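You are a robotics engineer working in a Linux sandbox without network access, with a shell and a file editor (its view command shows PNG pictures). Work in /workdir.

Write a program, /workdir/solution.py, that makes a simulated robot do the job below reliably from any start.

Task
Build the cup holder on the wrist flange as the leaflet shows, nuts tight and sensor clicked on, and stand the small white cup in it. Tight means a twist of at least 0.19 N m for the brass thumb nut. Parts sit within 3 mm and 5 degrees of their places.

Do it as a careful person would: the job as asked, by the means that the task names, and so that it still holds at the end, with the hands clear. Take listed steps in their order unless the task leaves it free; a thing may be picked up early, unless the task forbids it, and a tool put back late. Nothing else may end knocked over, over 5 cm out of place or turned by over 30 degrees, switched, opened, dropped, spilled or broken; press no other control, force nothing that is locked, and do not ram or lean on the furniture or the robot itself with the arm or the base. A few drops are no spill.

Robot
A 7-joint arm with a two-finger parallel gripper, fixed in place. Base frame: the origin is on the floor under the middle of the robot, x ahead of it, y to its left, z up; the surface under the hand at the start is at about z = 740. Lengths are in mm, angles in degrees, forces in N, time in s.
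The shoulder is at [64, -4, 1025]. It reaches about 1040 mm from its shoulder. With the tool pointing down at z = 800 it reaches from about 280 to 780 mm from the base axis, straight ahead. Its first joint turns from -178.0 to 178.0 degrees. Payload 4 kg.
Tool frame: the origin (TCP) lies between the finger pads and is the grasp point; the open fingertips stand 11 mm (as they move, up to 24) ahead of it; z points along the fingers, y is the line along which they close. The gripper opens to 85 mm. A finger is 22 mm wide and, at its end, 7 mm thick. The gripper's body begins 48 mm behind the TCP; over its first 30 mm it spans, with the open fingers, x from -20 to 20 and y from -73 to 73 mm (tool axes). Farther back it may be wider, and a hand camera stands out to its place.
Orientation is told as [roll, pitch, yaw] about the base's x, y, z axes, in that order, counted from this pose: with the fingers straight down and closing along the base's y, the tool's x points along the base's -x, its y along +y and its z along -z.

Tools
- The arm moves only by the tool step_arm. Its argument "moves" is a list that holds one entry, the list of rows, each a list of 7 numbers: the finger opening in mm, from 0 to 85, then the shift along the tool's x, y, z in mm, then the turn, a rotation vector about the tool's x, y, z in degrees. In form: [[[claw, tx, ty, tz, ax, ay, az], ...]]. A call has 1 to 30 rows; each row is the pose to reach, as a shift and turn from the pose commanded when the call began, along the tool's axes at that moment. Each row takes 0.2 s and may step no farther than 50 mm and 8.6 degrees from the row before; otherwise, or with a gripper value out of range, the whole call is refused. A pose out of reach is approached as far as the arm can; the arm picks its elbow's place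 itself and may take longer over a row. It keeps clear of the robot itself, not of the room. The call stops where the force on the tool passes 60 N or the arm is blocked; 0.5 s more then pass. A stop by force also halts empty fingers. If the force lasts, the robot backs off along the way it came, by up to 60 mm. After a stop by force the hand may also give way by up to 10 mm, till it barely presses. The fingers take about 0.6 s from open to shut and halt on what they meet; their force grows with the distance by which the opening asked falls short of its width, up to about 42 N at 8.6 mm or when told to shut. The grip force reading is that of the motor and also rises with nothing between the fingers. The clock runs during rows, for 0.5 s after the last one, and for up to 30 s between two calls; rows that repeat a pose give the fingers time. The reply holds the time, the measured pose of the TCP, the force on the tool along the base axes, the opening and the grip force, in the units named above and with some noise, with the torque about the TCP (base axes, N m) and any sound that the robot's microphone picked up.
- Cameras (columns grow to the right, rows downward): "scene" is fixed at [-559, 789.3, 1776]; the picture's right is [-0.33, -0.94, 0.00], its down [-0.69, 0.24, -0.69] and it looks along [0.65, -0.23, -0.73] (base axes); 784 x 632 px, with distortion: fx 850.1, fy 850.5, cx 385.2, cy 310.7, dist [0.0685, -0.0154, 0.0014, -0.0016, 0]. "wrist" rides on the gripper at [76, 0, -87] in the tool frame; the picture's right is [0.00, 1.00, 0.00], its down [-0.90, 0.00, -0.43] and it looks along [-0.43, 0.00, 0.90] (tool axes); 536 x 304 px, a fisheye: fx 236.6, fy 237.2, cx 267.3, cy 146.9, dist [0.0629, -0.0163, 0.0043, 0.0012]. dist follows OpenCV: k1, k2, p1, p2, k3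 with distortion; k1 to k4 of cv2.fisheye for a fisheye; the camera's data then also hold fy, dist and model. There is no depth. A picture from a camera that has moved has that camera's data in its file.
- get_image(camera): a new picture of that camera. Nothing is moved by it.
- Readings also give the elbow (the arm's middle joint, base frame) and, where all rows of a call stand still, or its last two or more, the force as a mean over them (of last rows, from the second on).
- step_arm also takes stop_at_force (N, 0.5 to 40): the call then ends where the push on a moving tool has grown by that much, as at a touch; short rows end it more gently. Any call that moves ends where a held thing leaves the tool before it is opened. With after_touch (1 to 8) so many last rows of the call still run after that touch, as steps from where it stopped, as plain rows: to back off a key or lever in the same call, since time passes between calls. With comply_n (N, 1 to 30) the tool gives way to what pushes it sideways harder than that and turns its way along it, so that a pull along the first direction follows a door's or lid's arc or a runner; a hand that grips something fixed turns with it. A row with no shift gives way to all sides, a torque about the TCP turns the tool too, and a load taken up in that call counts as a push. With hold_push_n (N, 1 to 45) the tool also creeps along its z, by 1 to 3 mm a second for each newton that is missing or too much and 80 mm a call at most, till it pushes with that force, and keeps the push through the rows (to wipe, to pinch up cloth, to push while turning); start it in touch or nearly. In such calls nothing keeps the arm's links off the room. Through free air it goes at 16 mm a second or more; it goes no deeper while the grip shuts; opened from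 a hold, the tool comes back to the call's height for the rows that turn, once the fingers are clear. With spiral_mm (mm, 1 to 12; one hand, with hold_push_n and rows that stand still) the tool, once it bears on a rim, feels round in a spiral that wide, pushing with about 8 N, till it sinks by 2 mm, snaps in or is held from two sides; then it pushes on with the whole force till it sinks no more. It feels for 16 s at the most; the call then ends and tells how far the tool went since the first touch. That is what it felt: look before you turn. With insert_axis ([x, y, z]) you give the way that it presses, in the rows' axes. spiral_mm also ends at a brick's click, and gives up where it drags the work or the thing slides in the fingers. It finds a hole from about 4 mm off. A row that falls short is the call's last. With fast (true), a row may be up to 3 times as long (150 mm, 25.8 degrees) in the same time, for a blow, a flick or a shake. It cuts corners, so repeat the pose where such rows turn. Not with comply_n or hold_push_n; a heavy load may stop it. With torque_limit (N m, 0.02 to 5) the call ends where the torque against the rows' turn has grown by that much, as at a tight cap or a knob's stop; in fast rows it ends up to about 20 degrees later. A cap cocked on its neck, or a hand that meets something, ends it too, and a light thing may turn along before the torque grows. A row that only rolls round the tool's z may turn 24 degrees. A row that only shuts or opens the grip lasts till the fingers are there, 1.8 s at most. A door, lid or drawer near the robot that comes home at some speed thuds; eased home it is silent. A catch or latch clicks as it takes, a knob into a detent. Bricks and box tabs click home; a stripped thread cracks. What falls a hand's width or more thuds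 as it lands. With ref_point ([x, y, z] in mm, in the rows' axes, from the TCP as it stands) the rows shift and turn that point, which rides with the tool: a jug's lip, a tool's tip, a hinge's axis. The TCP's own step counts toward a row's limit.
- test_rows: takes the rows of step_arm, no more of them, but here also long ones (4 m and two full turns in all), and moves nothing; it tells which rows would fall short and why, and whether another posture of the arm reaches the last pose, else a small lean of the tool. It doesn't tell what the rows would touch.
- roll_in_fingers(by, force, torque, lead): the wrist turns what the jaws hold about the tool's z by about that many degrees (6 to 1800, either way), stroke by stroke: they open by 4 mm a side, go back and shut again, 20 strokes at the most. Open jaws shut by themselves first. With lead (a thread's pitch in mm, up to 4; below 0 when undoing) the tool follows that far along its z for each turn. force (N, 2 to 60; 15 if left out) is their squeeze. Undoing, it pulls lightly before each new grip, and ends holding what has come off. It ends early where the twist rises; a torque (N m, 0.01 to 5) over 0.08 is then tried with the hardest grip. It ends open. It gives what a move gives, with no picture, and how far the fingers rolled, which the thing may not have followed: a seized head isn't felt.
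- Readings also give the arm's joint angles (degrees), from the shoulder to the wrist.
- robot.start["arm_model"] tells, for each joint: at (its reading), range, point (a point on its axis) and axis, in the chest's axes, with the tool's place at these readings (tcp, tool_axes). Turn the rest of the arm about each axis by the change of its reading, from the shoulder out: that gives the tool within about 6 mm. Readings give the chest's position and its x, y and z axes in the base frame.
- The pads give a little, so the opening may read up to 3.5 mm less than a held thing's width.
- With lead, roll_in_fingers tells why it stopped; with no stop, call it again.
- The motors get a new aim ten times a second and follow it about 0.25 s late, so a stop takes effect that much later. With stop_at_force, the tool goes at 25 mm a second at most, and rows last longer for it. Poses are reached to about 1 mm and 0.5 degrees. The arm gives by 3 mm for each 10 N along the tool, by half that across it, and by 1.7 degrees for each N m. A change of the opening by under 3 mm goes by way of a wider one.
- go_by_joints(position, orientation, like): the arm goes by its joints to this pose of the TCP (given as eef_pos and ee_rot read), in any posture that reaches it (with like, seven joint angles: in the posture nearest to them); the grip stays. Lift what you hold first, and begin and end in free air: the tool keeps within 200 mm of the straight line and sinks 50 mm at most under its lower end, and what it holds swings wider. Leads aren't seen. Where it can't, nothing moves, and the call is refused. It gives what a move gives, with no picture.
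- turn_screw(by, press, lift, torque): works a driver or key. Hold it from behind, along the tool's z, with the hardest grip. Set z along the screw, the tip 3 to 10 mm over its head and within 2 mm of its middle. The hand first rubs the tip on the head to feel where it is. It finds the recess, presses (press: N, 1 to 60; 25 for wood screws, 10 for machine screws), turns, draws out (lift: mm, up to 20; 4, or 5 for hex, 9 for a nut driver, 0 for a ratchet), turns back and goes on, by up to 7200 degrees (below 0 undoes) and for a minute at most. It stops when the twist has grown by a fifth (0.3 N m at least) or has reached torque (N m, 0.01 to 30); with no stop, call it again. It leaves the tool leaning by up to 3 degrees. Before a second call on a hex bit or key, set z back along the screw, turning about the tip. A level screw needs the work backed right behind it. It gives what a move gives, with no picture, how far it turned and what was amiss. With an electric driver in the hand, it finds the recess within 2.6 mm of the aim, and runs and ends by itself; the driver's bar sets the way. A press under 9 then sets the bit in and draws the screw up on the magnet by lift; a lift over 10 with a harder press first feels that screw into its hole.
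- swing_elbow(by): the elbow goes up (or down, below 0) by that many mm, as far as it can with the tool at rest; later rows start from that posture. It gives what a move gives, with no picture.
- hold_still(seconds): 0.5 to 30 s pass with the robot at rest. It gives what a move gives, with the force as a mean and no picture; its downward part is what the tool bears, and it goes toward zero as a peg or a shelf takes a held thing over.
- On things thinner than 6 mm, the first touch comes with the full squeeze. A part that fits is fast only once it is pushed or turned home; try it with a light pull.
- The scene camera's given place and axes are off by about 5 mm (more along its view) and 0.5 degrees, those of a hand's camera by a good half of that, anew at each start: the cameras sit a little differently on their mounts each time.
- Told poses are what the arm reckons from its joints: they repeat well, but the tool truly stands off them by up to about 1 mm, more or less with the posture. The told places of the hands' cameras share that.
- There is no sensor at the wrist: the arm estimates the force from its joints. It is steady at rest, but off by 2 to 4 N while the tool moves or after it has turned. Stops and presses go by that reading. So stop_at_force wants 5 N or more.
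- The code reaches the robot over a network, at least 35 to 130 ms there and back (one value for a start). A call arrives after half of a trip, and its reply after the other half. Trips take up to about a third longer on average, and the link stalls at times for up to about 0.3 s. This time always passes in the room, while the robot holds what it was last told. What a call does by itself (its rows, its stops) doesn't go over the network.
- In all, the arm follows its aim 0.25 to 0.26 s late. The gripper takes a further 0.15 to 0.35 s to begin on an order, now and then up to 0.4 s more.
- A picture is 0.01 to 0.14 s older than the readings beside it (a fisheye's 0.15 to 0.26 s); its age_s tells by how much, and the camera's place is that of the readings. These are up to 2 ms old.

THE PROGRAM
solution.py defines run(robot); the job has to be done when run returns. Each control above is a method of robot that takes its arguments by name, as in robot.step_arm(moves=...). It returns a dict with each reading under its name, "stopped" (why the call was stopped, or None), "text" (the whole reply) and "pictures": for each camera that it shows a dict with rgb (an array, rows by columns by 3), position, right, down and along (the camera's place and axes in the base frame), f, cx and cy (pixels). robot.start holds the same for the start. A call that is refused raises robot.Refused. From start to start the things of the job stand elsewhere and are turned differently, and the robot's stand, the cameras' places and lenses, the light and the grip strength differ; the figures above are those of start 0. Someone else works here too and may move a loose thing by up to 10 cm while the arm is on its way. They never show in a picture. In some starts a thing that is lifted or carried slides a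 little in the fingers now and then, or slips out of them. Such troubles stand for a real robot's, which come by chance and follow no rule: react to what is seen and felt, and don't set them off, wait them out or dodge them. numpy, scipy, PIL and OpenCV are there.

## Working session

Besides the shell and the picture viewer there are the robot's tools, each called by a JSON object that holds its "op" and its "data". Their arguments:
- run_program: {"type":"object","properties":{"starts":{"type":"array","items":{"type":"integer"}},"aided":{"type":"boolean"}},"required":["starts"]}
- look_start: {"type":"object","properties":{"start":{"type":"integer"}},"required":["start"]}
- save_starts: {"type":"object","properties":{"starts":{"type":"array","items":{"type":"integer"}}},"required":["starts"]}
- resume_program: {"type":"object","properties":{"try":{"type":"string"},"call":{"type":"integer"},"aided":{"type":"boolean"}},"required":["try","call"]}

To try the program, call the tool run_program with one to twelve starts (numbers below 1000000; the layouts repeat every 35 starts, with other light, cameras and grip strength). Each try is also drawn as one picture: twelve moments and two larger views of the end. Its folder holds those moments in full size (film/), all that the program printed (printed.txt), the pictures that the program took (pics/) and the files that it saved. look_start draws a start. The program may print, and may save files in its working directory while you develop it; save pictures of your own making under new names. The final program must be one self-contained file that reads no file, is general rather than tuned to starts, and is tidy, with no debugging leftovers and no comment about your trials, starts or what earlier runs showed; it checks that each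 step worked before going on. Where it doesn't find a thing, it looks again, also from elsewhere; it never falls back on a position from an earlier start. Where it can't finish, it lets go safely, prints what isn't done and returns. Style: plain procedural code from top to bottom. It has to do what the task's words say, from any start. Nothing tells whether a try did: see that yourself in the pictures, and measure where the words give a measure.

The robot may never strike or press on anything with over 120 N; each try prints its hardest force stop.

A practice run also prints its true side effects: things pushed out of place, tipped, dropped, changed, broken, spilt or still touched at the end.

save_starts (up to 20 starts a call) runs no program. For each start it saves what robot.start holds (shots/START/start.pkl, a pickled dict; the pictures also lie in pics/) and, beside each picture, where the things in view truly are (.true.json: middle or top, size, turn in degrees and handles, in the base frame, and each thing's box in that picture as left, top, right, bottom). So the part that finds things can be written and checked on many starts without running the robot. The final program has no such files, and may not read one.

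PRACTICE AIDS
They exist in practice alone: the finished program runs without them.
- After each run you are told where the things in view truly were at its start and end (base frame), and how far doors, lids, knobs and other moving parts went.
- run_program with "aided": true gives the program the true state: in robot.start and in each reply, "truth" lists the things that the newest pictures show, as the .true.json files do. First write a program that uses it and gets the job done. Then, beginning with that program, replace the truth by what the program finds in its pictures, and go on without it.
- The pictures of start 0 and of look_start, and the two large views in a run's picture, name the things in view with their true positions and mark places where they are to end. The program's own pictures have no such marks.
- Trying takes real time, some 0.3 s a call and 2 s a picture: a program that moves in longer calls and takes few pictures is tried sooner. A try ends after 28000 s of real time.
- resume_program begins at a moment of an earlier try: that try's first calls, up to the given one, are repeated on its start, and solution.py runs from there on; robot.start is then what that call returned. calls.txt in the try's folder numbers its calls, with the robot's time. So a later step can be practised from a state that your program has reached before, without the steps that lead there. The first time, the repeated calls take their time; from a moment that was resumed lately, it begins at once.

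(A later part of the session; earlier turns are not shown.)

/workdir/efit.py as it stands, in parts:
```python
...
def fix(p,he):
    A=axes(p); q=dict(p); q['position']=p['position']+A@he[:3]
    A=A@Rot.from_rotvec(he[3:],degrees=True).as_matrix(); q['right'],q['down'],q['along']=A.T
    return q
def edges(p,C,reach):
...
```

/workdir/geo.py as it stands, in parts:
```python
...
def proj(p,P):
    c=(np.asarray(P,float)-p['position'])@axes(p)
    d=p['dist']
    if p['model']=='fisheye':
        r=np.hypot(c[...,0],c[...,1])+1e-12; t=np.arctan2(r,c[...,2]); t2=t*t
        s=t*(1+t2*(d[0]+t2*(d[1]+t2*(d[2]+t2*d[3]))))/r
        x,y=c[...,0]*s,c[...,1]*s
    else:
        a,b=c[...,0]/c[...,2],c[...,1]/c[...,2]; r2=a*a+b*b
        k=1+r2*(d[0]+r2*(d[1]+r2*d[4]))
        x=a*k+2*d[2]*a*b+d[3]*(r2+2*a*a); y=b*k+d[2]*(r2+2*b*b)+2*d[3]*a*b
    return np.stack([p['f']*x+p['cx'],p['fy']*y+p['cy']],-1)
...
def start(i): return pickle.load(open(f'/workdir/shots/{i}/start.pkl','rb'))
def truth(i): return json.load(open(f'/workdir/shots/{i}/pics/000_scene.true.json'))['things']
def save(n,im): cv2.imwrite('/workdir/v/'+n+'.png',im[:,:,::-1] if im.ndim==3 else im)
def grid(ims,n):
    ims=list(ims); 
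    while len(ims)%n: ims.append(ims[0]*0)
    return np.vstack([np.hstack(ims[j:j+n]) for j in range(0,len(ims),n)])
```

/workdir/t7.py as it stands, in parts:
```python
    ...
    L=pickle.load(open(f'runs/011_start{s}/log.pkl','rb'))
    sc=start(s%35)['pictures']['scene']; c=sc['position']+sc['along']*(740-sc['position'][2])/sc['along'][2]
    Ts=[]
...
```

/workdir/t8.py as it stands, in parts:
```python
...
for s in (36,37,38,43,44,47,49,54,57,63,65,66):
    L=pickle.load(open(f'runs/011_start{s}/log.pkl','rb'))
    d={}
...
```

View /workdir/v/sw.png

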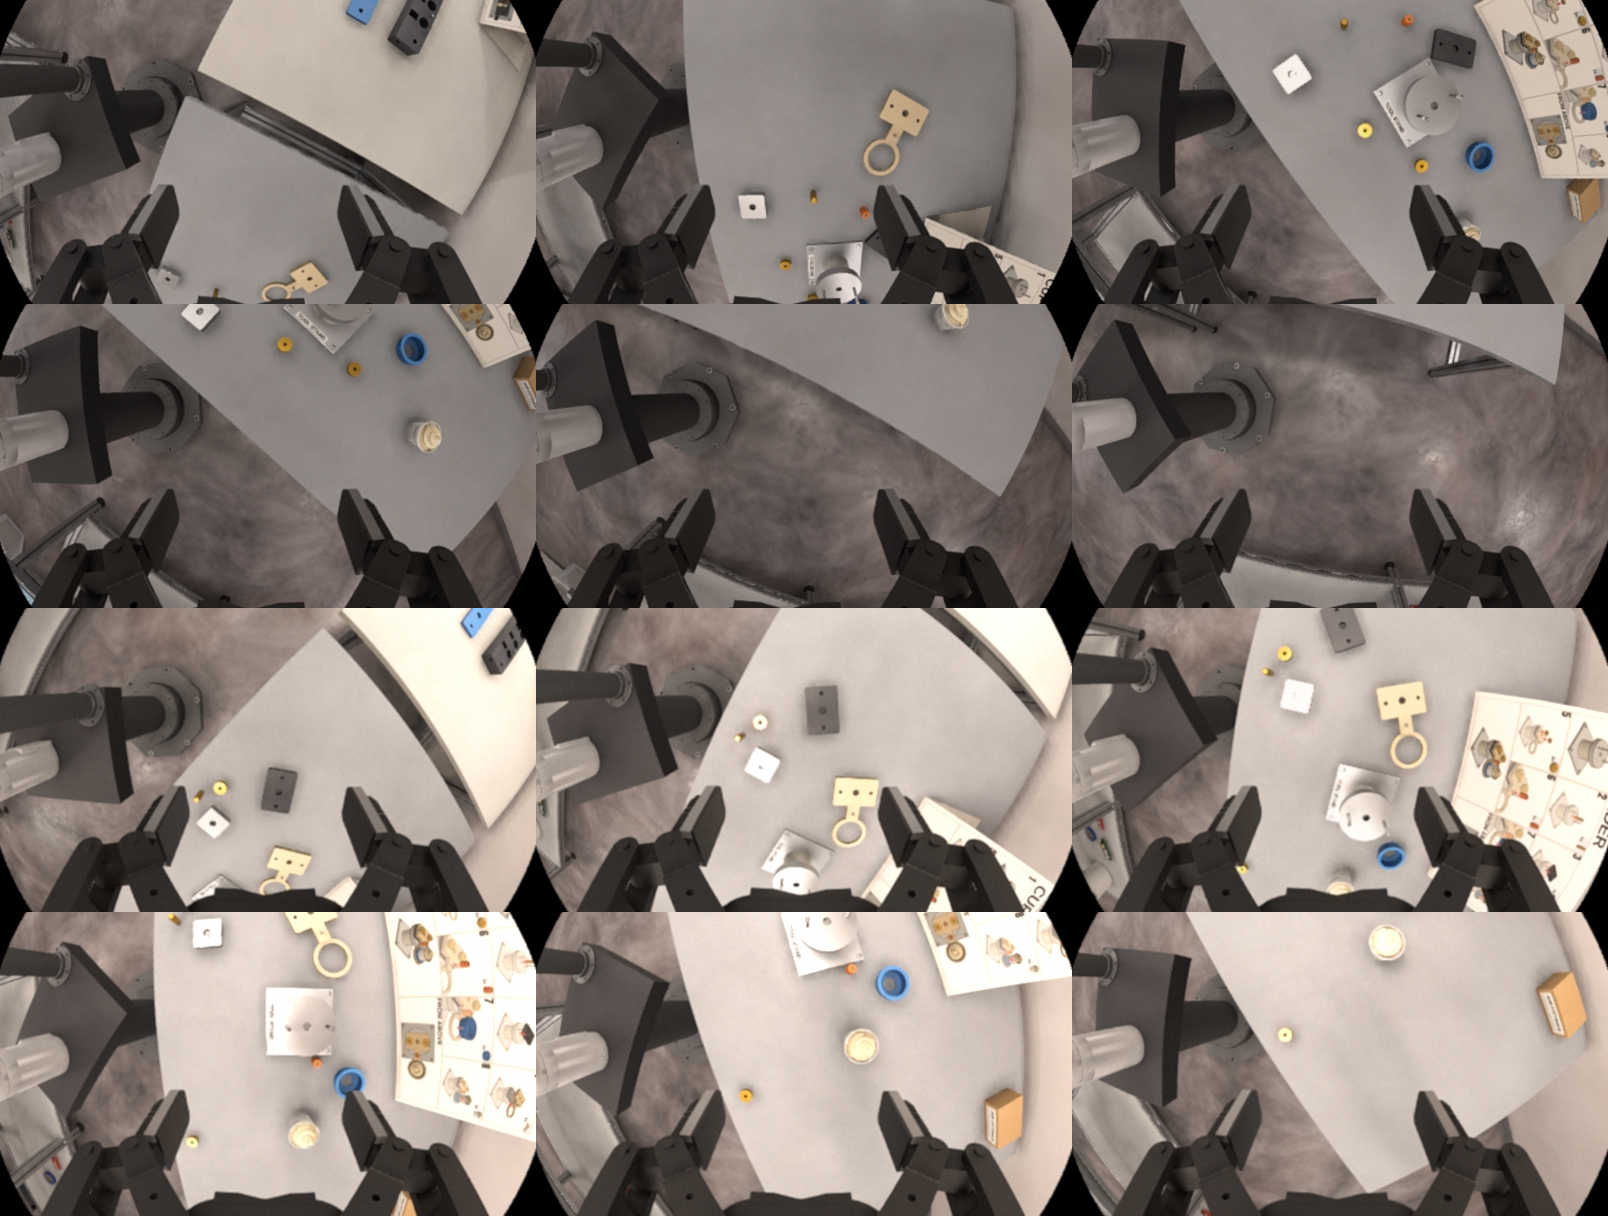

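```bash
mkdir -p /workdir/src; cd /workdir/src; cat > a_model.py <<'E'
"""Builds the cup holder on the tool stand's flange and stands the cup in it.

Lengths are in mm, angles in degrees. A pose is (x, y, z, roll, pitch, yaw) in the base frame. A thing's
origin is the middle of its underside; the hand's is the TCP, with all angles 0 when it points down.
"""
import itertools

import cv2
import numpy as np
from scipy.optimize import least_squares
from scipy.spatial import Delaunay
from scipy.spatial.transform import Rotation

TABLE = 740.0
DOWN = np.diag([-1.0, 1.0, -1.0])
UP = np.array([0.0, 0.0, 1.0])

state = {}
places = {}
mounted = []


# ---------------------------------------------------------------- geometry

def axes(pose):
    return Rotation.from_euler('xyz', pose[3:], degrees=True).as_matrix()


def pose_of(point, matrix):
    return np.r_[point, Rotation.from_matrix(matrix).as_euler('xyz', degrees=True)]


def put(pose, points):
    return np.asarray(points) @ axes(pose).T + pose[:3]


def compose(pose, local):
    return pose_of(put(pose, local[:3]), axes(pose) @ axes(local))


def inverse(pose):
    return pose_of(-axes(pose).T @ pose[:3], axes(pose).T)


def upright(x, y, z, yaw=0.0):
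    return np.array([x, y, z, 0, 0, yaw], float)


def raised(pose, height):
    return pose + upright(0, 0, height)


def heading(angle):
    return np.array([np.cos(np.radians(angle)), np.sin(np.radians(angle))])


def bearing(vector):
    return np.degrees(np.arctan2(vector[1], vector[0]))


def wrap(angle):
    return (angle + 180) % 360 - 180


def apart(a, b):
    return np.hypot(a[0] - b[0], a[1] - b[1])


def ring(radius, z, x=0.0, y=0.0, n=24):
    return np.c_[(radius * heading(np.arange(n) * 360 / n)).T + [x, y], np.full(n, z)]


def line(start, end, n):
    return np.linspace(start, end, 2 * n + 1)[1::2]


def frame(half_x, half_y, z, n=8):
    corners = [(half_x, -half_y, z), (half_x, half_y, z), (-half_x, half_y, z), (-half_x, -half_y, z)]
    return np.vstack([line(corners[i - 1], corners[i], n) for i in range(4)])


def slab(x0, x1, y0, y1, z, gap=6):
    xs, ys = (np.linspace(a, b, int((b - a) / gap) + 2) for a, b in ((x0, x1), (y0, y1)))
    return np.array(list(itertools.product(xs, ys, [z])))


def disc(radius, z, x=0.0):
    return np.vstack([ring(r, z, x, n=int(r * 1.5) + 6) for r in np.arange(radius, 0, -7)])


def on_board(points):
    """Points of the leaflet's leaning board, given across it and up it."""
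    points = np.asarray(points, float)
    return points[:, :1] * [1, 0, 0] + points[:, 1:2] * [0, 0.454, 0.891]


# ---------------------------------------------------------------- models of the things
# An edge sample is: point, tangent, a face's normal, and the range of that normal's cosine to the
# line of sight in which the edge shows.

def edge(points, tangents, normals=UP, shows=(0.05, 2)):
    return np.hstack([points] + [np.broadcast_to(a, (len(points), len(np.atleast_2d(a)[0])))
                                 for a in (tangents, normals, shows)])


def rim(radius, z, x=0.0, y=0.0, n=32):
    return edge(ring(radius, z, x, y, n), np.cross(UP, ring(1, 0, n=n)))


def foot(radius, z, x=0.0, n=32):
    return edge(ring(radius, z, x, n=n), np.cross(UP, ring(1, 0, n=n)), ring(1, 0, n=n), (0.15, 2))


def flanks(radius, heights):
    return np.vstack([edge(ring(radius, z, n=72), UP, ring(1, 0, n=72), (-0.03, 0.03)) for z in heights])


def ledge(start, end, top, bottom=None, n=8):
    """A straight upper edge, with the thing to its left, and the edge at its foot."""
    along = np.r_[np.subtract(end, start), 0] / apart(start, end)
    samples = edge(line((*start, top), (*end, top), n), along)
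    if bottom is None:
        return samples
    return np.vstack([samples, edge(line((*start, bottom), (*end, bottom), n), along, np.cross(along, UP), (0.15, 2))])


def ledges(half_x, half_y, top, bottom=None, n=10, corner=4):
    x, y, u, v = half_x, half_y, half_x - corner, half_y - corner
    sides = [((x, -v), (x, v)), ((u, y), (-u, y)), ((-x, v), (-x, -v)), ((-u, -y), (u, -y))]
    return np.vstack([ledge(a, b, top, bottom, n) for a, b in sides])


ARM_EDGES = np.vstack([
    ledges(28, 42, 12, 0), rim(6.5, 12, n=16), rim(3.4, 12, y=30, n=12), rim(3.4, 12, y=-30, n=12),
    rim(35, 8, 92, n=40), rim(27.25, 8, 92, n=40), foot(35, 0, 92)])
ARM_EDGES = ARM_EDGES[(abs(ARM_EDGES[:, 0] - 44) > 17) | (abs(ARM_EDGES[:, 1]) > 14)]

EDGES = {
    'stand': np.vstack([rim(45, 80, n=64), rim(6.25, 80), ledges(60, 60, 7.5, n=14)]),
    'pin': np.vstack([rim(5.2, 40, n=20), foot(6, 0.5, n=20), flanks(6, (5, 11, 17, 23, 29, 35))]),
    'spacer': np.vstack([ledges(42, 28, 12, 0), rim(6.6, 12, n=16), rim(3.5, 12, 30, n=12), rim(3.5, 12, -30, n=12)]),
    'arm': ARM_EDGES,
    'nut': np.vstack([rim(12.2, 14.6), rim(3, 14.6, n=16), foot(12.2, 0)]),
    'sensor': np.vstack([rim(7, 22, n=20), foot(8, 0, n=20), flanks(8, (4, 8, 12, 16))]),
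    'liner': np.vstack([rim(30, 24, n=40), rim(23.6, 24, n=40)]),
    'cup': rim(28.5, 54.5, n=48),
}

# How a thing looks: (cue, weight, points at which the cue is read).
LOOKS = {
    'stand': [('edge', 0.7, ring(45, 80, n=32)), ('edge', 0.7, frame(60, 60, 7)), ('edge', 0.3, ring(6, 80, n=8)),
              ('edge', 0.2, line((-28, -51, 7), (28, -51, 7), 8)), ('edge', -0.8, ring(18, 80, n=12)),
              ('edge', -0.8, frame(72, 72, 7))],
    'leaflet': [('light', 1, on_board(line((-200, 9), (200, 9), 16))),
                ('light', -1, line((-200, -12, 8), (200, -12, 8), 16)),
                ('light', 1, on_board(list(itertools.product((-203, 203), (9, 60, 120))))),
                ('light', -1, on_board(list(itertools.product((-220, 220), (9, 60, 120))))),
                ('edge', 1, on_board(line((-200, 60), (200, 60), 24))),
                ('edge', -1, line((-200, -20, 8), (200, -20, 8), 16))],
    'block': [('edge', 1, frame(25, 25, 16, 5)), ('edge', 0.3, ring(6, 16, n=8)),
              ('edge', -0.7, ring(16, 16, n=12)), ('edge', -0.7, frame(36, 36, 16, 5))],
    'arm': [('cream', 0.5, frame(21, 36, 10, 5)), ('cream', 0.5, ring(31, 10, 92, n=16)),
            ('cream', -0.3, ring(19, 10, 92, n=10)), ('cream', -0.3, ring(43, 10, 92, n=16)[np.r_[0:7, 10:16]]),
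            ('cream', -0.4, frame(36, 50, 10, 4))],
    'spacer': [('dark', 1, frame(36, 22, 12, 6)), ('dark', -1, frame(50, 36, 12, 6))],
    'cup': [('cream', 0.6, ring(17, 60, n=12)), ('cream', 0.4, ring(7, 72, n=6)), ('cream', -1, ring(36, 54, n=16)),
            ('edge', 0.6, ring(27, 54)), ('edge', -0.6, ring(38, 54))],
    'liner': [('blue', 1, ring(27, 24)), ('blue', -1, ring(39, 24))],
    'nut': [('brass', 1, ring(8, 14, n=12)), ('brass', -1, ring(18, 8, n=16))],
    'sensor': [('orange', 0.5, ring(4, 8, n=6)), ('orange', 0.5, ring(5, 18, n=6)), ('orange', -1, ring(16, 8, n=12))],
    'pin': [('brass', 1, np.vstack([ring(2, z, n=4) for z in (8, 18, 34)])), ('brass', -1.6, ring(12, 18, n=16))],
}
YAWS = {'spacer': range(0, 180, 5), 'arm': range(0, 360, 4), 'block': range(0, 90, 6)}

# The upper surfaces that the hand has to keep clear of.
SOLIDS = {
    'stand': np.vstack([slab(-60, 60, -60, 60, 10), disc(45, 80), ring(45, 68, n=48), ring(28, 40)]
                       + [ring(3, z, y=y, n=4) for y in (-30, 30) for z in (98, 117)]),
    'leaflet': on_board(slab(-215, 215, 0, 300, 0, 16)),
    'block': slab(-25, 25, -25, 25, 16),
    'arm': np.vstack([slab(-28, 28, -42, 42, 12), slab(28, 60, -12, 12, 12), ring(35, 8, 92, n=40),
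                      ring(28, 8, 92, n=32), ring(35, 0, 92, n=40), ring(2, 20, 44.5, n=4)]),
    'spacer': slab(-42, 42, -28, 28, 12),
    'cup': np.vstack([disc(28.5, 55), ring(25, 28), ring(21, 5), ring(18, 68), ring(5, 82)]),
    'liner': np.vstack([ring(30, 24, n=40), ring(24, 24, n=32), ring(28, 8)]),
    'nut': np.vstack([disc(12.5, 15), ring(12.5, 4)]),
    'sensor': np.vstack([ring(8, 23, n=10), ring(8, 8, n=10)]),
    'pin': np.vstack([ring(6, z, n=8) for z in (8, 24, 40)]),
}


def kind_of(name):
    return name.split()[-1]


def fingertip(opening):
    """How far the fingertips stand ahead of the TCP."""
    return np.sqrt(56.7 ** 2 - (opening / 2 - 5.4) ** 2) - 32.2


def finger_boxes(opening):
    """The pad, its joint and the links of one finger, as (low corner, high corner) in tool axes."""
    tip, y = fingertip(opening), opening / 2
    return np.array([[(-11, y, tip - 20), (11, y + 8, tip)],
                     [(-11, y, tip - 38), (11, y + 14, tip - 20)],
                     [(-15, y, tip - 58), (15, y + 31, tip - 38)],
                     [(-20, 0, -95), (20, max(y + 31, 67), tip - 58)]])


HAND_BOXES = np.array([[(-42, 0, -150), (42, 45, -62)], [(-58, 0, -130), (0, 24, -76)],
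                       [(0, 0, -130), (103, 20, -76)], [(0, 0, -170), (82, 58, -110)],
                       [(-60, 0, -370), (60, 60, -160)]], float)


E
cat > b_vision.py <<'E'
# ---------------------------------------------------------------- vision

def camera(view, mount=None):
    """Place and axes of the wrist camera, corrected for the way it sits on its mount."""
    mount = state['mount'] if mount is None else mount
    matrix = view['axes'] @ Rotation.from_rotvec(mount[3:], degrees=True).as_matrix()
    return view['position'] + view['axes'] @ mount[:3], matrix


def project(view, points, mount=None):
    position, matrix = camera(view, mount)
    local = (points - position) @ matrix
    radius = np.hypot(local[..., 0], local[..., 1]) + 1e-9
    angle = np.minimum(np.arctan2(radius, local[..., 2]), 1.5)
    scale = angle * np.polyval([*view['dist'][::-1], 1], angle ** 2) / radius
    return local[..., :2] * scale[..., None] * [view['f'], view['fy']] + [view['cx'], view['cy']]


def sample(image, pixels):
    pixels = np.atleast_2d(pixels).astype(np.float32)
    return cv2.remap(image, np.atleast_2d(pixels[..., 0]), np.atleast_2d(pixels[..., 1]), cv2.INTER_LINEAR)


def make_view(picture, hand, opening):
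    u, _, v = np.linalg.svd(np.array([picture[key] for key in ('right', 'down', 'along')], float).T)
    return dict(picture, axes=u @ v, rgb=picture['rgb'].astype(np.float32), hand=hand, opening=opening)


def ramp(value, zero, one):
    return np.clip((value - zero) / (one - zero), 0, 1)


def cues(view):
    """Maps of colour, lightness and edges, all taken against the table's own colour."""
    if 'cues' not in view:
        image = (cv2.GaussianBlur(view['rgb'], (0, 0), 0.7) + 2) / state['table colour']
        red, green, blue = cv2.split(image.astype(np.float32))
        warmth = (red - blue) / (red + blue)
        hue = (red - green) / np.maximum(red - blue, 0.01)
        light = np.log((red + green + blue) / 3)
        slope = np.hypot(cv2.Sobel(light, -1, 1, 0), cv2.Sobel(light, -1, 0, 1)) / 8
        view['cues'] = {
            'brass': ramp(warmth, 0.14, 0.3) * ramp(hue, 0.52, 0.42),
            'orange': ramp(warmth, 0.12, 0.3) * ramp(hue, 0.42, 0.52),
            'blue': ramp(warmth, -0.1, -0.3),
            'dark': np.clip(-1.7 * light, -0.3, 1.3) * ramp(abs(warmth), 0.25, 0.1),
            'cream': 0.6 * ramp(warmth, 0.02, 0.11) * ramp(warmth, 0.36, 0.26) + np.clip(2 * light, -0.3, 0.7),
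            'light': np.clip(3 * light, -0.6, 1.5),
            'edge': cv2.GaussianBlur(slope ** 2 / (slope ** 2 + 0.02 ** 2), (0, 0), 1.0)}
    return view['cues']


def open_sight(view, screens=()):
    """A map that is 1 where neither the fingers nor one of the named things stand in the picture."""
    rows, columns = np.indices(view['rgb'].shape[:2])
    sight = (np.hypot(columns - view['cx'], rows - view['cy']) < 1.08 * view['f']).astype(np.float32)
    bodies = []
    for box, side in itertools.product(finger_boxes(view['opening']), (-1, 1)):
        corners = np.array(list(itertools.product(*(box + [[-1], [1]]).T))) * [1, side, 1]
        bodies.append(put(view['hand'], corners @ DOWN))
    for name in screens:
        points = put(places[name], SOLIDS[kind_of(name)])
        bodies.append(points[points[:, 2] > TABLE + 30] if name == 'stand' else points)
    for points in bodies:
        cv2.fillConvexPoly(sight, cv2.convexHull(project(view, points).astype(np.int32)), 0)
    return cv2.erode(sight, np.ones((3, 3), np.uint8))


def mosaic(views, sights, cue, origin, size, step, z):
    """A cue's mean over the views on a square grid at height z; nearer views count for more."""
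    coarse = (np.arange(size // 4) * 4 + 1.5) * step
    points = np.dstack(np.meshgrid(origin[0] + coarse, origin[1] + coarse) + (np.full((len(coarse),) * 2, z),))
    total, weight = 0, 0.02
    for view, sight in zip(views, sights):
        pixels = cv2.resize(project(view, points).astype(np.float32), (size, size))
        nearness = (350 / np.linalg.norm(points - view['position'], axis=2)) ** 4
        share = sample(sight, pixels) * cv2.resize(nearness.astype(np.float32), (size, size))
        total, weight = total + share * sample(cues(view)[cue], pixels), weight + share
    return total / weight


def search(kind, views, centre, half, screens=(), taken=(), yaws=None):
    """The pose round the centre that looks most like the thing, and how much so (about 0 to 1)."""
    looks = LOOKS[kind]
    span = max(abs(points[:, :2]).max() for _, _, points in looks)
    step = 2 if span < 45 else 3 if span < 150 else 5
    margin, inner = int(span * 1.42 / step) + 3, int(half / step / 2) * 4 + 4
    size = (inner + 2 * margin + 3) // 4 * 4
    corner = np.array(centre[:2]) - inner // 2 * step
    sights = [open_sight(view, screens) for view in views]
    layers = {(cue, z): mosaic(views, sights, cue, corner - margin * step, size, step, centre[2] + z)
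              for cue, z in {(cue, z) for cue, _, points in looks for z in points[:, 2]}}
    barred = np.zeros((inner, inner), np.float32)
    for name in taken:
        outline = (put(places[name], SOLIDS[kind_of(name)])[:, :2] - corner) / step
        cv2.fillConvexPoly(barred, cv2.convexHull(outline.astype(np.int32)), 9)
    best = (-9, None)
    for yaw in YAWS.get(kind, [0]) if yaws is None else yaws:
        score = -barred
        for cue, weight, points in looks:
            cells = np.rint(put(upright(0, 0, 0, yaw), points)[:, :2] / step).astype(int) + margin
            score = score + weight / len(points) * sum(layers[cue, z][j:j + inner, i:i + inner]
                                                       for (i, j), z in zip(cells, points[:, 2]))
        j, i = np.unravel_index(np.argmax(cv2.GaussianBlur(score, (0, 0), 0.8)), score.shape)
        if score[j, i] > best[0]:
            best = (score[j, i], upright(*(corner + step * np.array([i, j])), centre[2], yaw))
    return best[1], best[0]


def find_edges(view, sight, samples, pose, mount, reach):
    """For the edge samples in sight: their points, the nearest picture edge, its normal and a weight."""
    points, matrix = put(pose, samples[:, :3]), axes(pose)
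    ray = camera(view, mount)[0] - points
    facing = (samples[:, 6:9] @ matrix.T * ray).sum(1) / np.linalg.norm(ray, axis=1)
    pixels = project(view, points, mount)
    shown = (facing > samples[:, 9]) & (facing < samples[:, 10]) & (sample(sight, pixels)[0] > 0.9)
    along = project(view, points + 0.1 * samples[:, 3:6] @ matrix.T, mount) - pixels
    along /= np.linalg.norm(along, axis=1, keepdims=True) + 1e-9
    normal = along[:, ::-1] * [1, -1]
    offsets = np.arange(-reach - 1, reach + 1.01, 0.25)
    profile = sum(sample(view['rgb'], (pixels + k * along)[:, None] + offsets[:, None] * normal[:, None])
                  for k in (-1, 0, 1)) / 3
    slope = np.linalg.norm(profile[:, 6:] - profile[:, :-6], axis=2)
    before, here, after, offsets = slope[:, :-2], slope[:, 1:-1], slope[:, 2:], offsets[4:-4]
    peaks = here * (here >= before) * (here > after)
    pick = np.arange(len(points)), np.argmax(peaks * np.exp(-0.5 * (offsets / reach) ** 2), axis=1)
    bend = before[pick] - 2 * here[pick] + after[pick] - 1e-6
    offset = offsets[pick[1]] + 0.25 * np.clip(0.5 * (before[pick] - after[pick]) / bend, -1, 1)
    found = pixels + offset[:, None] * normal
    return samples[shown, :3], found[shown], normal[shown], ramp(peaks[pick], 6, 36)[shown] ** 0.5


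def fit(samples, views, pose, slack, screens=(), reaches=(4, 3, 2, 1.5, 1.5), mount_slack=np.zeros(6)):
    """Moves a model onto the pictures' edges. The slack tells how free each number of its pose is, in
    its own axes. Gives the pose, the camera's mount and the share of the edges in sight that agree."""
    slack = np.r_[slack, mount_slack].astype(float)
    sights = [open_sight(view, screens) for view in views]

    def unpack(values):
        change = np.zeros(12)
        change[slack > 0] = values
        return compose(pose, change[:6]), state['mount'] + change[6:]

    def misses(values):
        moved, mount = unpack(values)
        return np.concatenate([((project(view, put(moved, points), mount) - pixels) * normal).sum(1) * weight
                               for view, (points, pixels, normal, weight) in zip(views, found)]
                              + [0.5 * values / slack[slack > 0]])

    values = np.zeros(np.count_nonzero(slack))
    for reach in reaches:
        found = [find_edges(view, sight, samples, *unpack(values), reach) for view, sight in zip(views, sights)]
        result = least_squares(misses, values, loss='cauchy', f_scale=reach / 4, max_nfev=6)
        values = result.x
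    weights = np.concatenate([f[3] for f in found])
    agree = (weights > 0.3) & (abs(result.fun[:len(weights)]) < 0.7 * weights)
    return *unpack(values), agree.sum() / max(len(agree), 12)


def table_colour(views, centre):
    points = put(upright(*centre[:2], TABLE), slab(-200, 200, -200, 200, 0, 8))
    pixels = [project(view, points) for view in views]
    colours = [sample(view['rgb'], at)[0][sample(open_sight(view), at)[0] > 0.9] for view, at in zip(views, pixels)]
    return np.median(np.vstack(colours), axis=0) + 2


E
cd ..; cat > t9.py <<'E'
import sys,time,pickle
exec(open('src/a_model.py').read()+open('src/b_vision.py').read())
import geo
for s in (36,37,38,44,47,49,54,57,63,65,66):
    L=pickle.load(open(f'runs/011_start{s}/log.pkl','rb'))
    sc=geo.start(s%35)['pictures']['scene']; c=sc['position']+sc['along']*(740-sc['position'][2])/sc['along'][2]
    t0=time.time()
    state['mount']=np.zeros(6); places.clear()
    V=[make_view(l[3],np.r_[l[1],l[2]],l[5]) for l in L[1:8]]
    state['table colour']=table_colour(V,c)
    az=bearing(c)
    st,q=search('stand',V,c,300,yaws=np.arange(az-90-60,az-90+61,4)); places['stand']=st
    out='%d stand %s %.2f'%(s,st[[0,1,5]].round(),q)
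    lf,q=search('leaflet',V,put(st,[0,180,0]),200,yaws=st[5]+np.arange(-30,31,2)); places['leaflet']=lf
    tl=[t for l in L for t in l[4] if t['name']=='leaflet']
    out+=' leaf %.2f'%q+(str((put(lf,[0,96,0])[:2]-tl[0]['centre'][:2]).round())+'%d'%(lf[5]-tl[0]['yaw']) if tl else '')
    TT=geo.truth(s%35)+[t for l in L for t in l[4]]
    for name in ('arm','spacer','liner','cup','block','first nut','second nut','sensor','pin'):
        k=kind_of(name)
        p,q=search(k,V,st,520,screens=('stand','leaflet'),taken=list(places)); places[name]=p
        pc=put(p,[49.5 if k=='arm' else 0,0,0])
        d=min(apart(pc,t['centre']) for t in TT if t['name'].endswith({'spacer':'plate'}.get(k,k)))
        p2,q2=search(k,V,st,520,screens=('stand','leaflet'),taken=list(places)) if name!='first nut' else (0,0)
        out+=' | %s %.2f/%.2f d%.0f'%(k[:3],q,q2,d)
    print(out,'%.0fs'%(time.time()-t0),flush=True)
E
python t9.py
```

```text
36 stand [307. 465. -43.] 0.89 leaf 2.31[-1.  4.]0 | arm 1.11/0.68 d2 | spa 0.84/0.63 d7 | lin 0.90/0.13 d6 | cup 1.55/0.68 d5 | blo 0.75/0.35 d6 | nut 0.97/0.00 d4 | nut 0.96/0.34 d3 | sen 0.94/0.31 d6 | pin 0.58/0.18 d5 3s
37 stand [380. 464. -46.] 0.91 leaf 2.57[-2.  1.]-1 | arm 1.19/0.72 d3 | spa 1.01/0.65 d4 | lin 0.94/0.12 d5 | cup 1.44/0.76 d4 | blo 0.68/0.41 d5 | nut 0.93/0.00 d4 | nut 0.92/0.34 d2 | sen 0.86/0.14 d6 | pin 0.59/0.10 d6 3s
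38 stand [238. 533. -43.] 0.89 leaf 2.65[-3. -1.]-1 | arm 1.09/0.64 d9 | spa 0.79/0.56 d13 | lin 0.92/0.11 d3 | cup 1.59/0.54 d7 | blo 0.63/0.33 d6 | nut 0.96/0.00 d4 | nut 0.94/0.42 d3 | sen 0.96/0.24 d6 | pin 0.81/0.26 d3 3s
44 stand [342. 430. -47.] 0.90 leaf 2.23[-3. -1.]0 | arm 1.05/0.65 d7 | spa 0.71/0.64 d3 | lin 0.74/0.14 d3 | cup 1.43/0.57 d8 | blo 0.68/0.32 d2 | nut 0.97/0.00 d7 | nut 0.71/0.47 d3 | sen 0.81/0.21 d1 | pin 0.95/0.24 d3 3s
47 stand [414. 430. -48.] 0.85 leaf 1.68[-4. -3.]0 | arm 0.75/0.48 d5 | spa 0.78/0.70 d6 | lin 0.84/0.15 d6 | cup 0.88/0.38 d6 | blo 0.72/0.36 d3 | nut 0.46/0.00 d4 | nut 0.35/0.28 d6 | sen 0.81/0.25 d5 | pin 0.70/0.13 d5 3s
49 stand [343. 502. -47.] 0.91 leaf 2.05[-5. -1.]0 | arm 1.04/0.61 d6 | spa 0.90/0.61 d7 | lin 0.86/0.14 d8 | cup 1.09/0.54 d5 | blo 0.66/0.36 d5 | nut 0.64/0.00 d3 | nut 0.31/0.30 d5 | sen 0.69/0.23 d5 | pin 0.66/0.19 d5 3s
54 stand [415. 430. -43.] 0.94 leaf 2.31[1. 1.]-1 | arm 1.10/0.68 d5 | spa 0.71/0.63 d3 | lin 0.90/0.11 d4 | cup 1.51/0.77 d6 | blo 0.73/0.34 d3 | nut 0.93/0.00 d4 | nut 0.75/0.41 d6 | sen 0.93/0.25 d3 | pin 0.85/0.19 d3 3s
57 stand [241. 531. -42.] 0.97 leaf 2.78[ 1. -7.]-1 | arm 1.07/0.64 d10 | spa 0.80/0.55 d4 | lin 0.94/0.13 d2 | cup 1.63/0.63 d7 | blo 0.61/0.38 d4 | nut 0.98/0.00 d5 | nut 0.85/0.47 d5 | sen 0.94/0.33 d5 | pin 0.78/0.25 d6 3s
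63 stand [380. 534. -43.] 0.83 leaf 2.18 | arm 1.04/0.63 d4 | spa 0.92/0.58 d7 | lin 0.89/0.11 d3 | cup 1.39/0.73 d6 | blo 0.64/0.30 d5 | nut 0.96/0.00 d4 | nut 0.94/0.39 d4 | sen 0.65/0.29 d2 | pin 0.83/0.17 d3 3s
65 stand [415. 431. -47.] 0.91 leaf 2.49[ 0. -1.]0 | arm 1.13/0.69 d1 | spa 0.73/0.67 d3 | lin 0.94/0.15 d3 | cup 1.49/0.58 d1 | blo 0.75/0.33 d2 | nut 0.95/0.00 d1 | nut 0.72/0.48 d2 | sen 0.93/0.25 d1 | pin 0.68/0.38 d2 3s
66 stand [655. 185. -42.] 0.84 leaf 2.23 | arm 1.07/0.65 d6 | spa 1.03/0.76 d13 | lin 0.93/0.15 d12 | cup 1.47/0.67 d7 | blo 0.71/0.33 d7 | nut 0.93/0.00 d6 | nut 0.89/0.30 d8 | sen 0.92/0.18 d8 | pin 0.74/0.10 d8 3s
```

```bash
cd /workdir; python - <<'E'
import re
s=open('src/a_model.py').read()
s=s.replace("""    'spacer': [('dark', 1, frame(36, 22, 12, 6)), ('dark', -1, frame(50, 36, 12, 6))],""","""    'spacer': [('dark', 1, frame(36, 22, 12, 6)), ('dark', -1.5, frame(52, 38, 12, 6)),
               ('edge', 0.5, frame(42, 28, 12, 6)), ('edge', -0.5, frame(52, 38, 12, 6))],""")
s=s.replace("""    'nut': [('brass', 1, ring(8, 14, n=12)), ('brass', -1, ring(18, 8, n=16))],""","""    'nut': [('gleam', 1.2, ring(8, 14, n=12)), ('gleam', -0.4, ring(18, 8, n=16)), ('brass', -1, ring(18, 8, n=16)),
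            ('brass', -0.2, ring(1, 14, n=1))],""")
open('src/a_model.py','w').write(s)
s=open('src/b_vision.py').read()
s=s.replace("""        view['cues'] = {
            'brass': ramp(warmth, 0.14, 0.3) * ramp(hue, 0.52, 0.42),
""","""        brass = ramp(warmth, 0.14, 0.3) * ramp(hue, 0.52, 0.42)
        glare = ramp(view['rgb'][..., :2].min(axis=2), 225, 245) * ramp(light - cv2.blur(light, (31, 31)), 0, 0.08)
        view['cues'] = {
            'brass': brass,
            'gleam': np.maximum(brass, 0.8 * glare),
""")
s=s.replace("np.clip(-1.7 * light, -0.3, 1.3) * ramp(abs(warmth), 0.25, 0.1)","ramp(light, -0.08, -0.5) * ramp(abs(warmth), 0.25, 0.1)")
open('src/b_vision.py','w').write(s)
E
python t9.py | cut -d'|' -f3,7,8,10
```

```text
 spa 0.98/0.54 d5 | nut 0.97/0.00 d4 | nut 0.95/0.32 d3 | pin 0.58/0.18 d5 4s
 spa 0.93/0.54 d4 | nut 0.90/0.00 d4 | nut 0.90/0.32 d2 | pin 0.59/0.10 d6 4s
 spa 0.96/0.60 d10 | nut 0.95/0.00 d4 | nut 0.92/0.41 d3 | pin 0.81/0.26 d3 4s
 spa 1.00/0.47 d0 | nut 0.99/0.00 d7 | nut 0.66/0.37 d3 | pin 0.95/0.24 d3 4s
 spa 0.99/0.57 d6 | nut 0.90/0.00 d4 | nut 0.83/0.74 d4 | pin 0.70/0.13 d5 4s
 spa 1.08/0.47 d6 | nut 0.91/0.00 d5 | nut 0.87/0.48 d5 | pin 0.66/0.19 d5 4s
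 spa 0.83/0.54 d3 | nut 0.91/0.00 d4 | nut 0.78/0.33 d4 | pin 0.85/0.19 d3 4s
 spa 0.92/0.49 d4 | nut 0.98/0.00 d5 | nut 0.82/0.37 d5 | pin 0.78/0.25 d6 4s
 spa 1.08/0.46 d4 | nut 0.95/0.00 d4 | nut 0.92/0.32 d4 | pin 0.83/0.17 d3 4s
 spa 0.78/0.53 d3 | nut 0.94/0.00 d1 | nut 0.84/0.36 d2 | pin 0.68/0.38 d2 4s
 spa 0.94/0.62 d10 | nut 0.92/0.00 d6 | nut 0.86/0.28 d8 | pin 0.74/0.10 d8 4s
```

```bash
cd /workdir; cat > t10.py <<'E'
from geo import *
L=pickle.load(open('runs/005_start0/log.pkl','rb'))
ims=[]
from efit import fix
par=pickle.load(open('par0.pkl','rb')); he=np.array([par['h%d'%i] for i in range(6)])
C=[]
for l in L:
    p=l[3]
    if p['model']!='fisheye': continue
    for t in l[4]:
        if 'liner' in t['name']:
            d=np.array(t['centre'])-p['position']; uv=proj(p,t['centre'])
            if 25<uv[1]<280 and 30<uv[0]<500: C.append((np.hypot(*d[:2])/np.linalg.norm(d)**2,l,t))
C.sort(key=lambda c:-c[0])
for _,l,t in C[:8]:
    p=fix(l[3],he); c=np.array(t['centre']); d=p['position']-c; d[2]=0; d/=np.linalg.norm(d); e=np.cross([0,0,1],d)
    g=np.arange(-40,40,.2); X,Z=np.meshgrid(g,-g)
    P=c+30*d+X[...,None]*e+Z[...,None]*np.array([0,0,1.])+[0,0,12]
    uv=proj(p,P).astype(np.float32); im=cv2.remap(p['rgb'],uv[...,0],uv[...,1],cv2.INTER_CUBIC)
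    im=(255*(im/255.)**.6).astype(np.uint8)
    for z in range(0,25,4): cv2.line(im,(195,200+(24-z)*5),(205,200+(24-z)*5),(255,0,0))
    ims.append(im)
save('liner',grid(ims,4))
E
python t10.py
```

```text
(no output)
```

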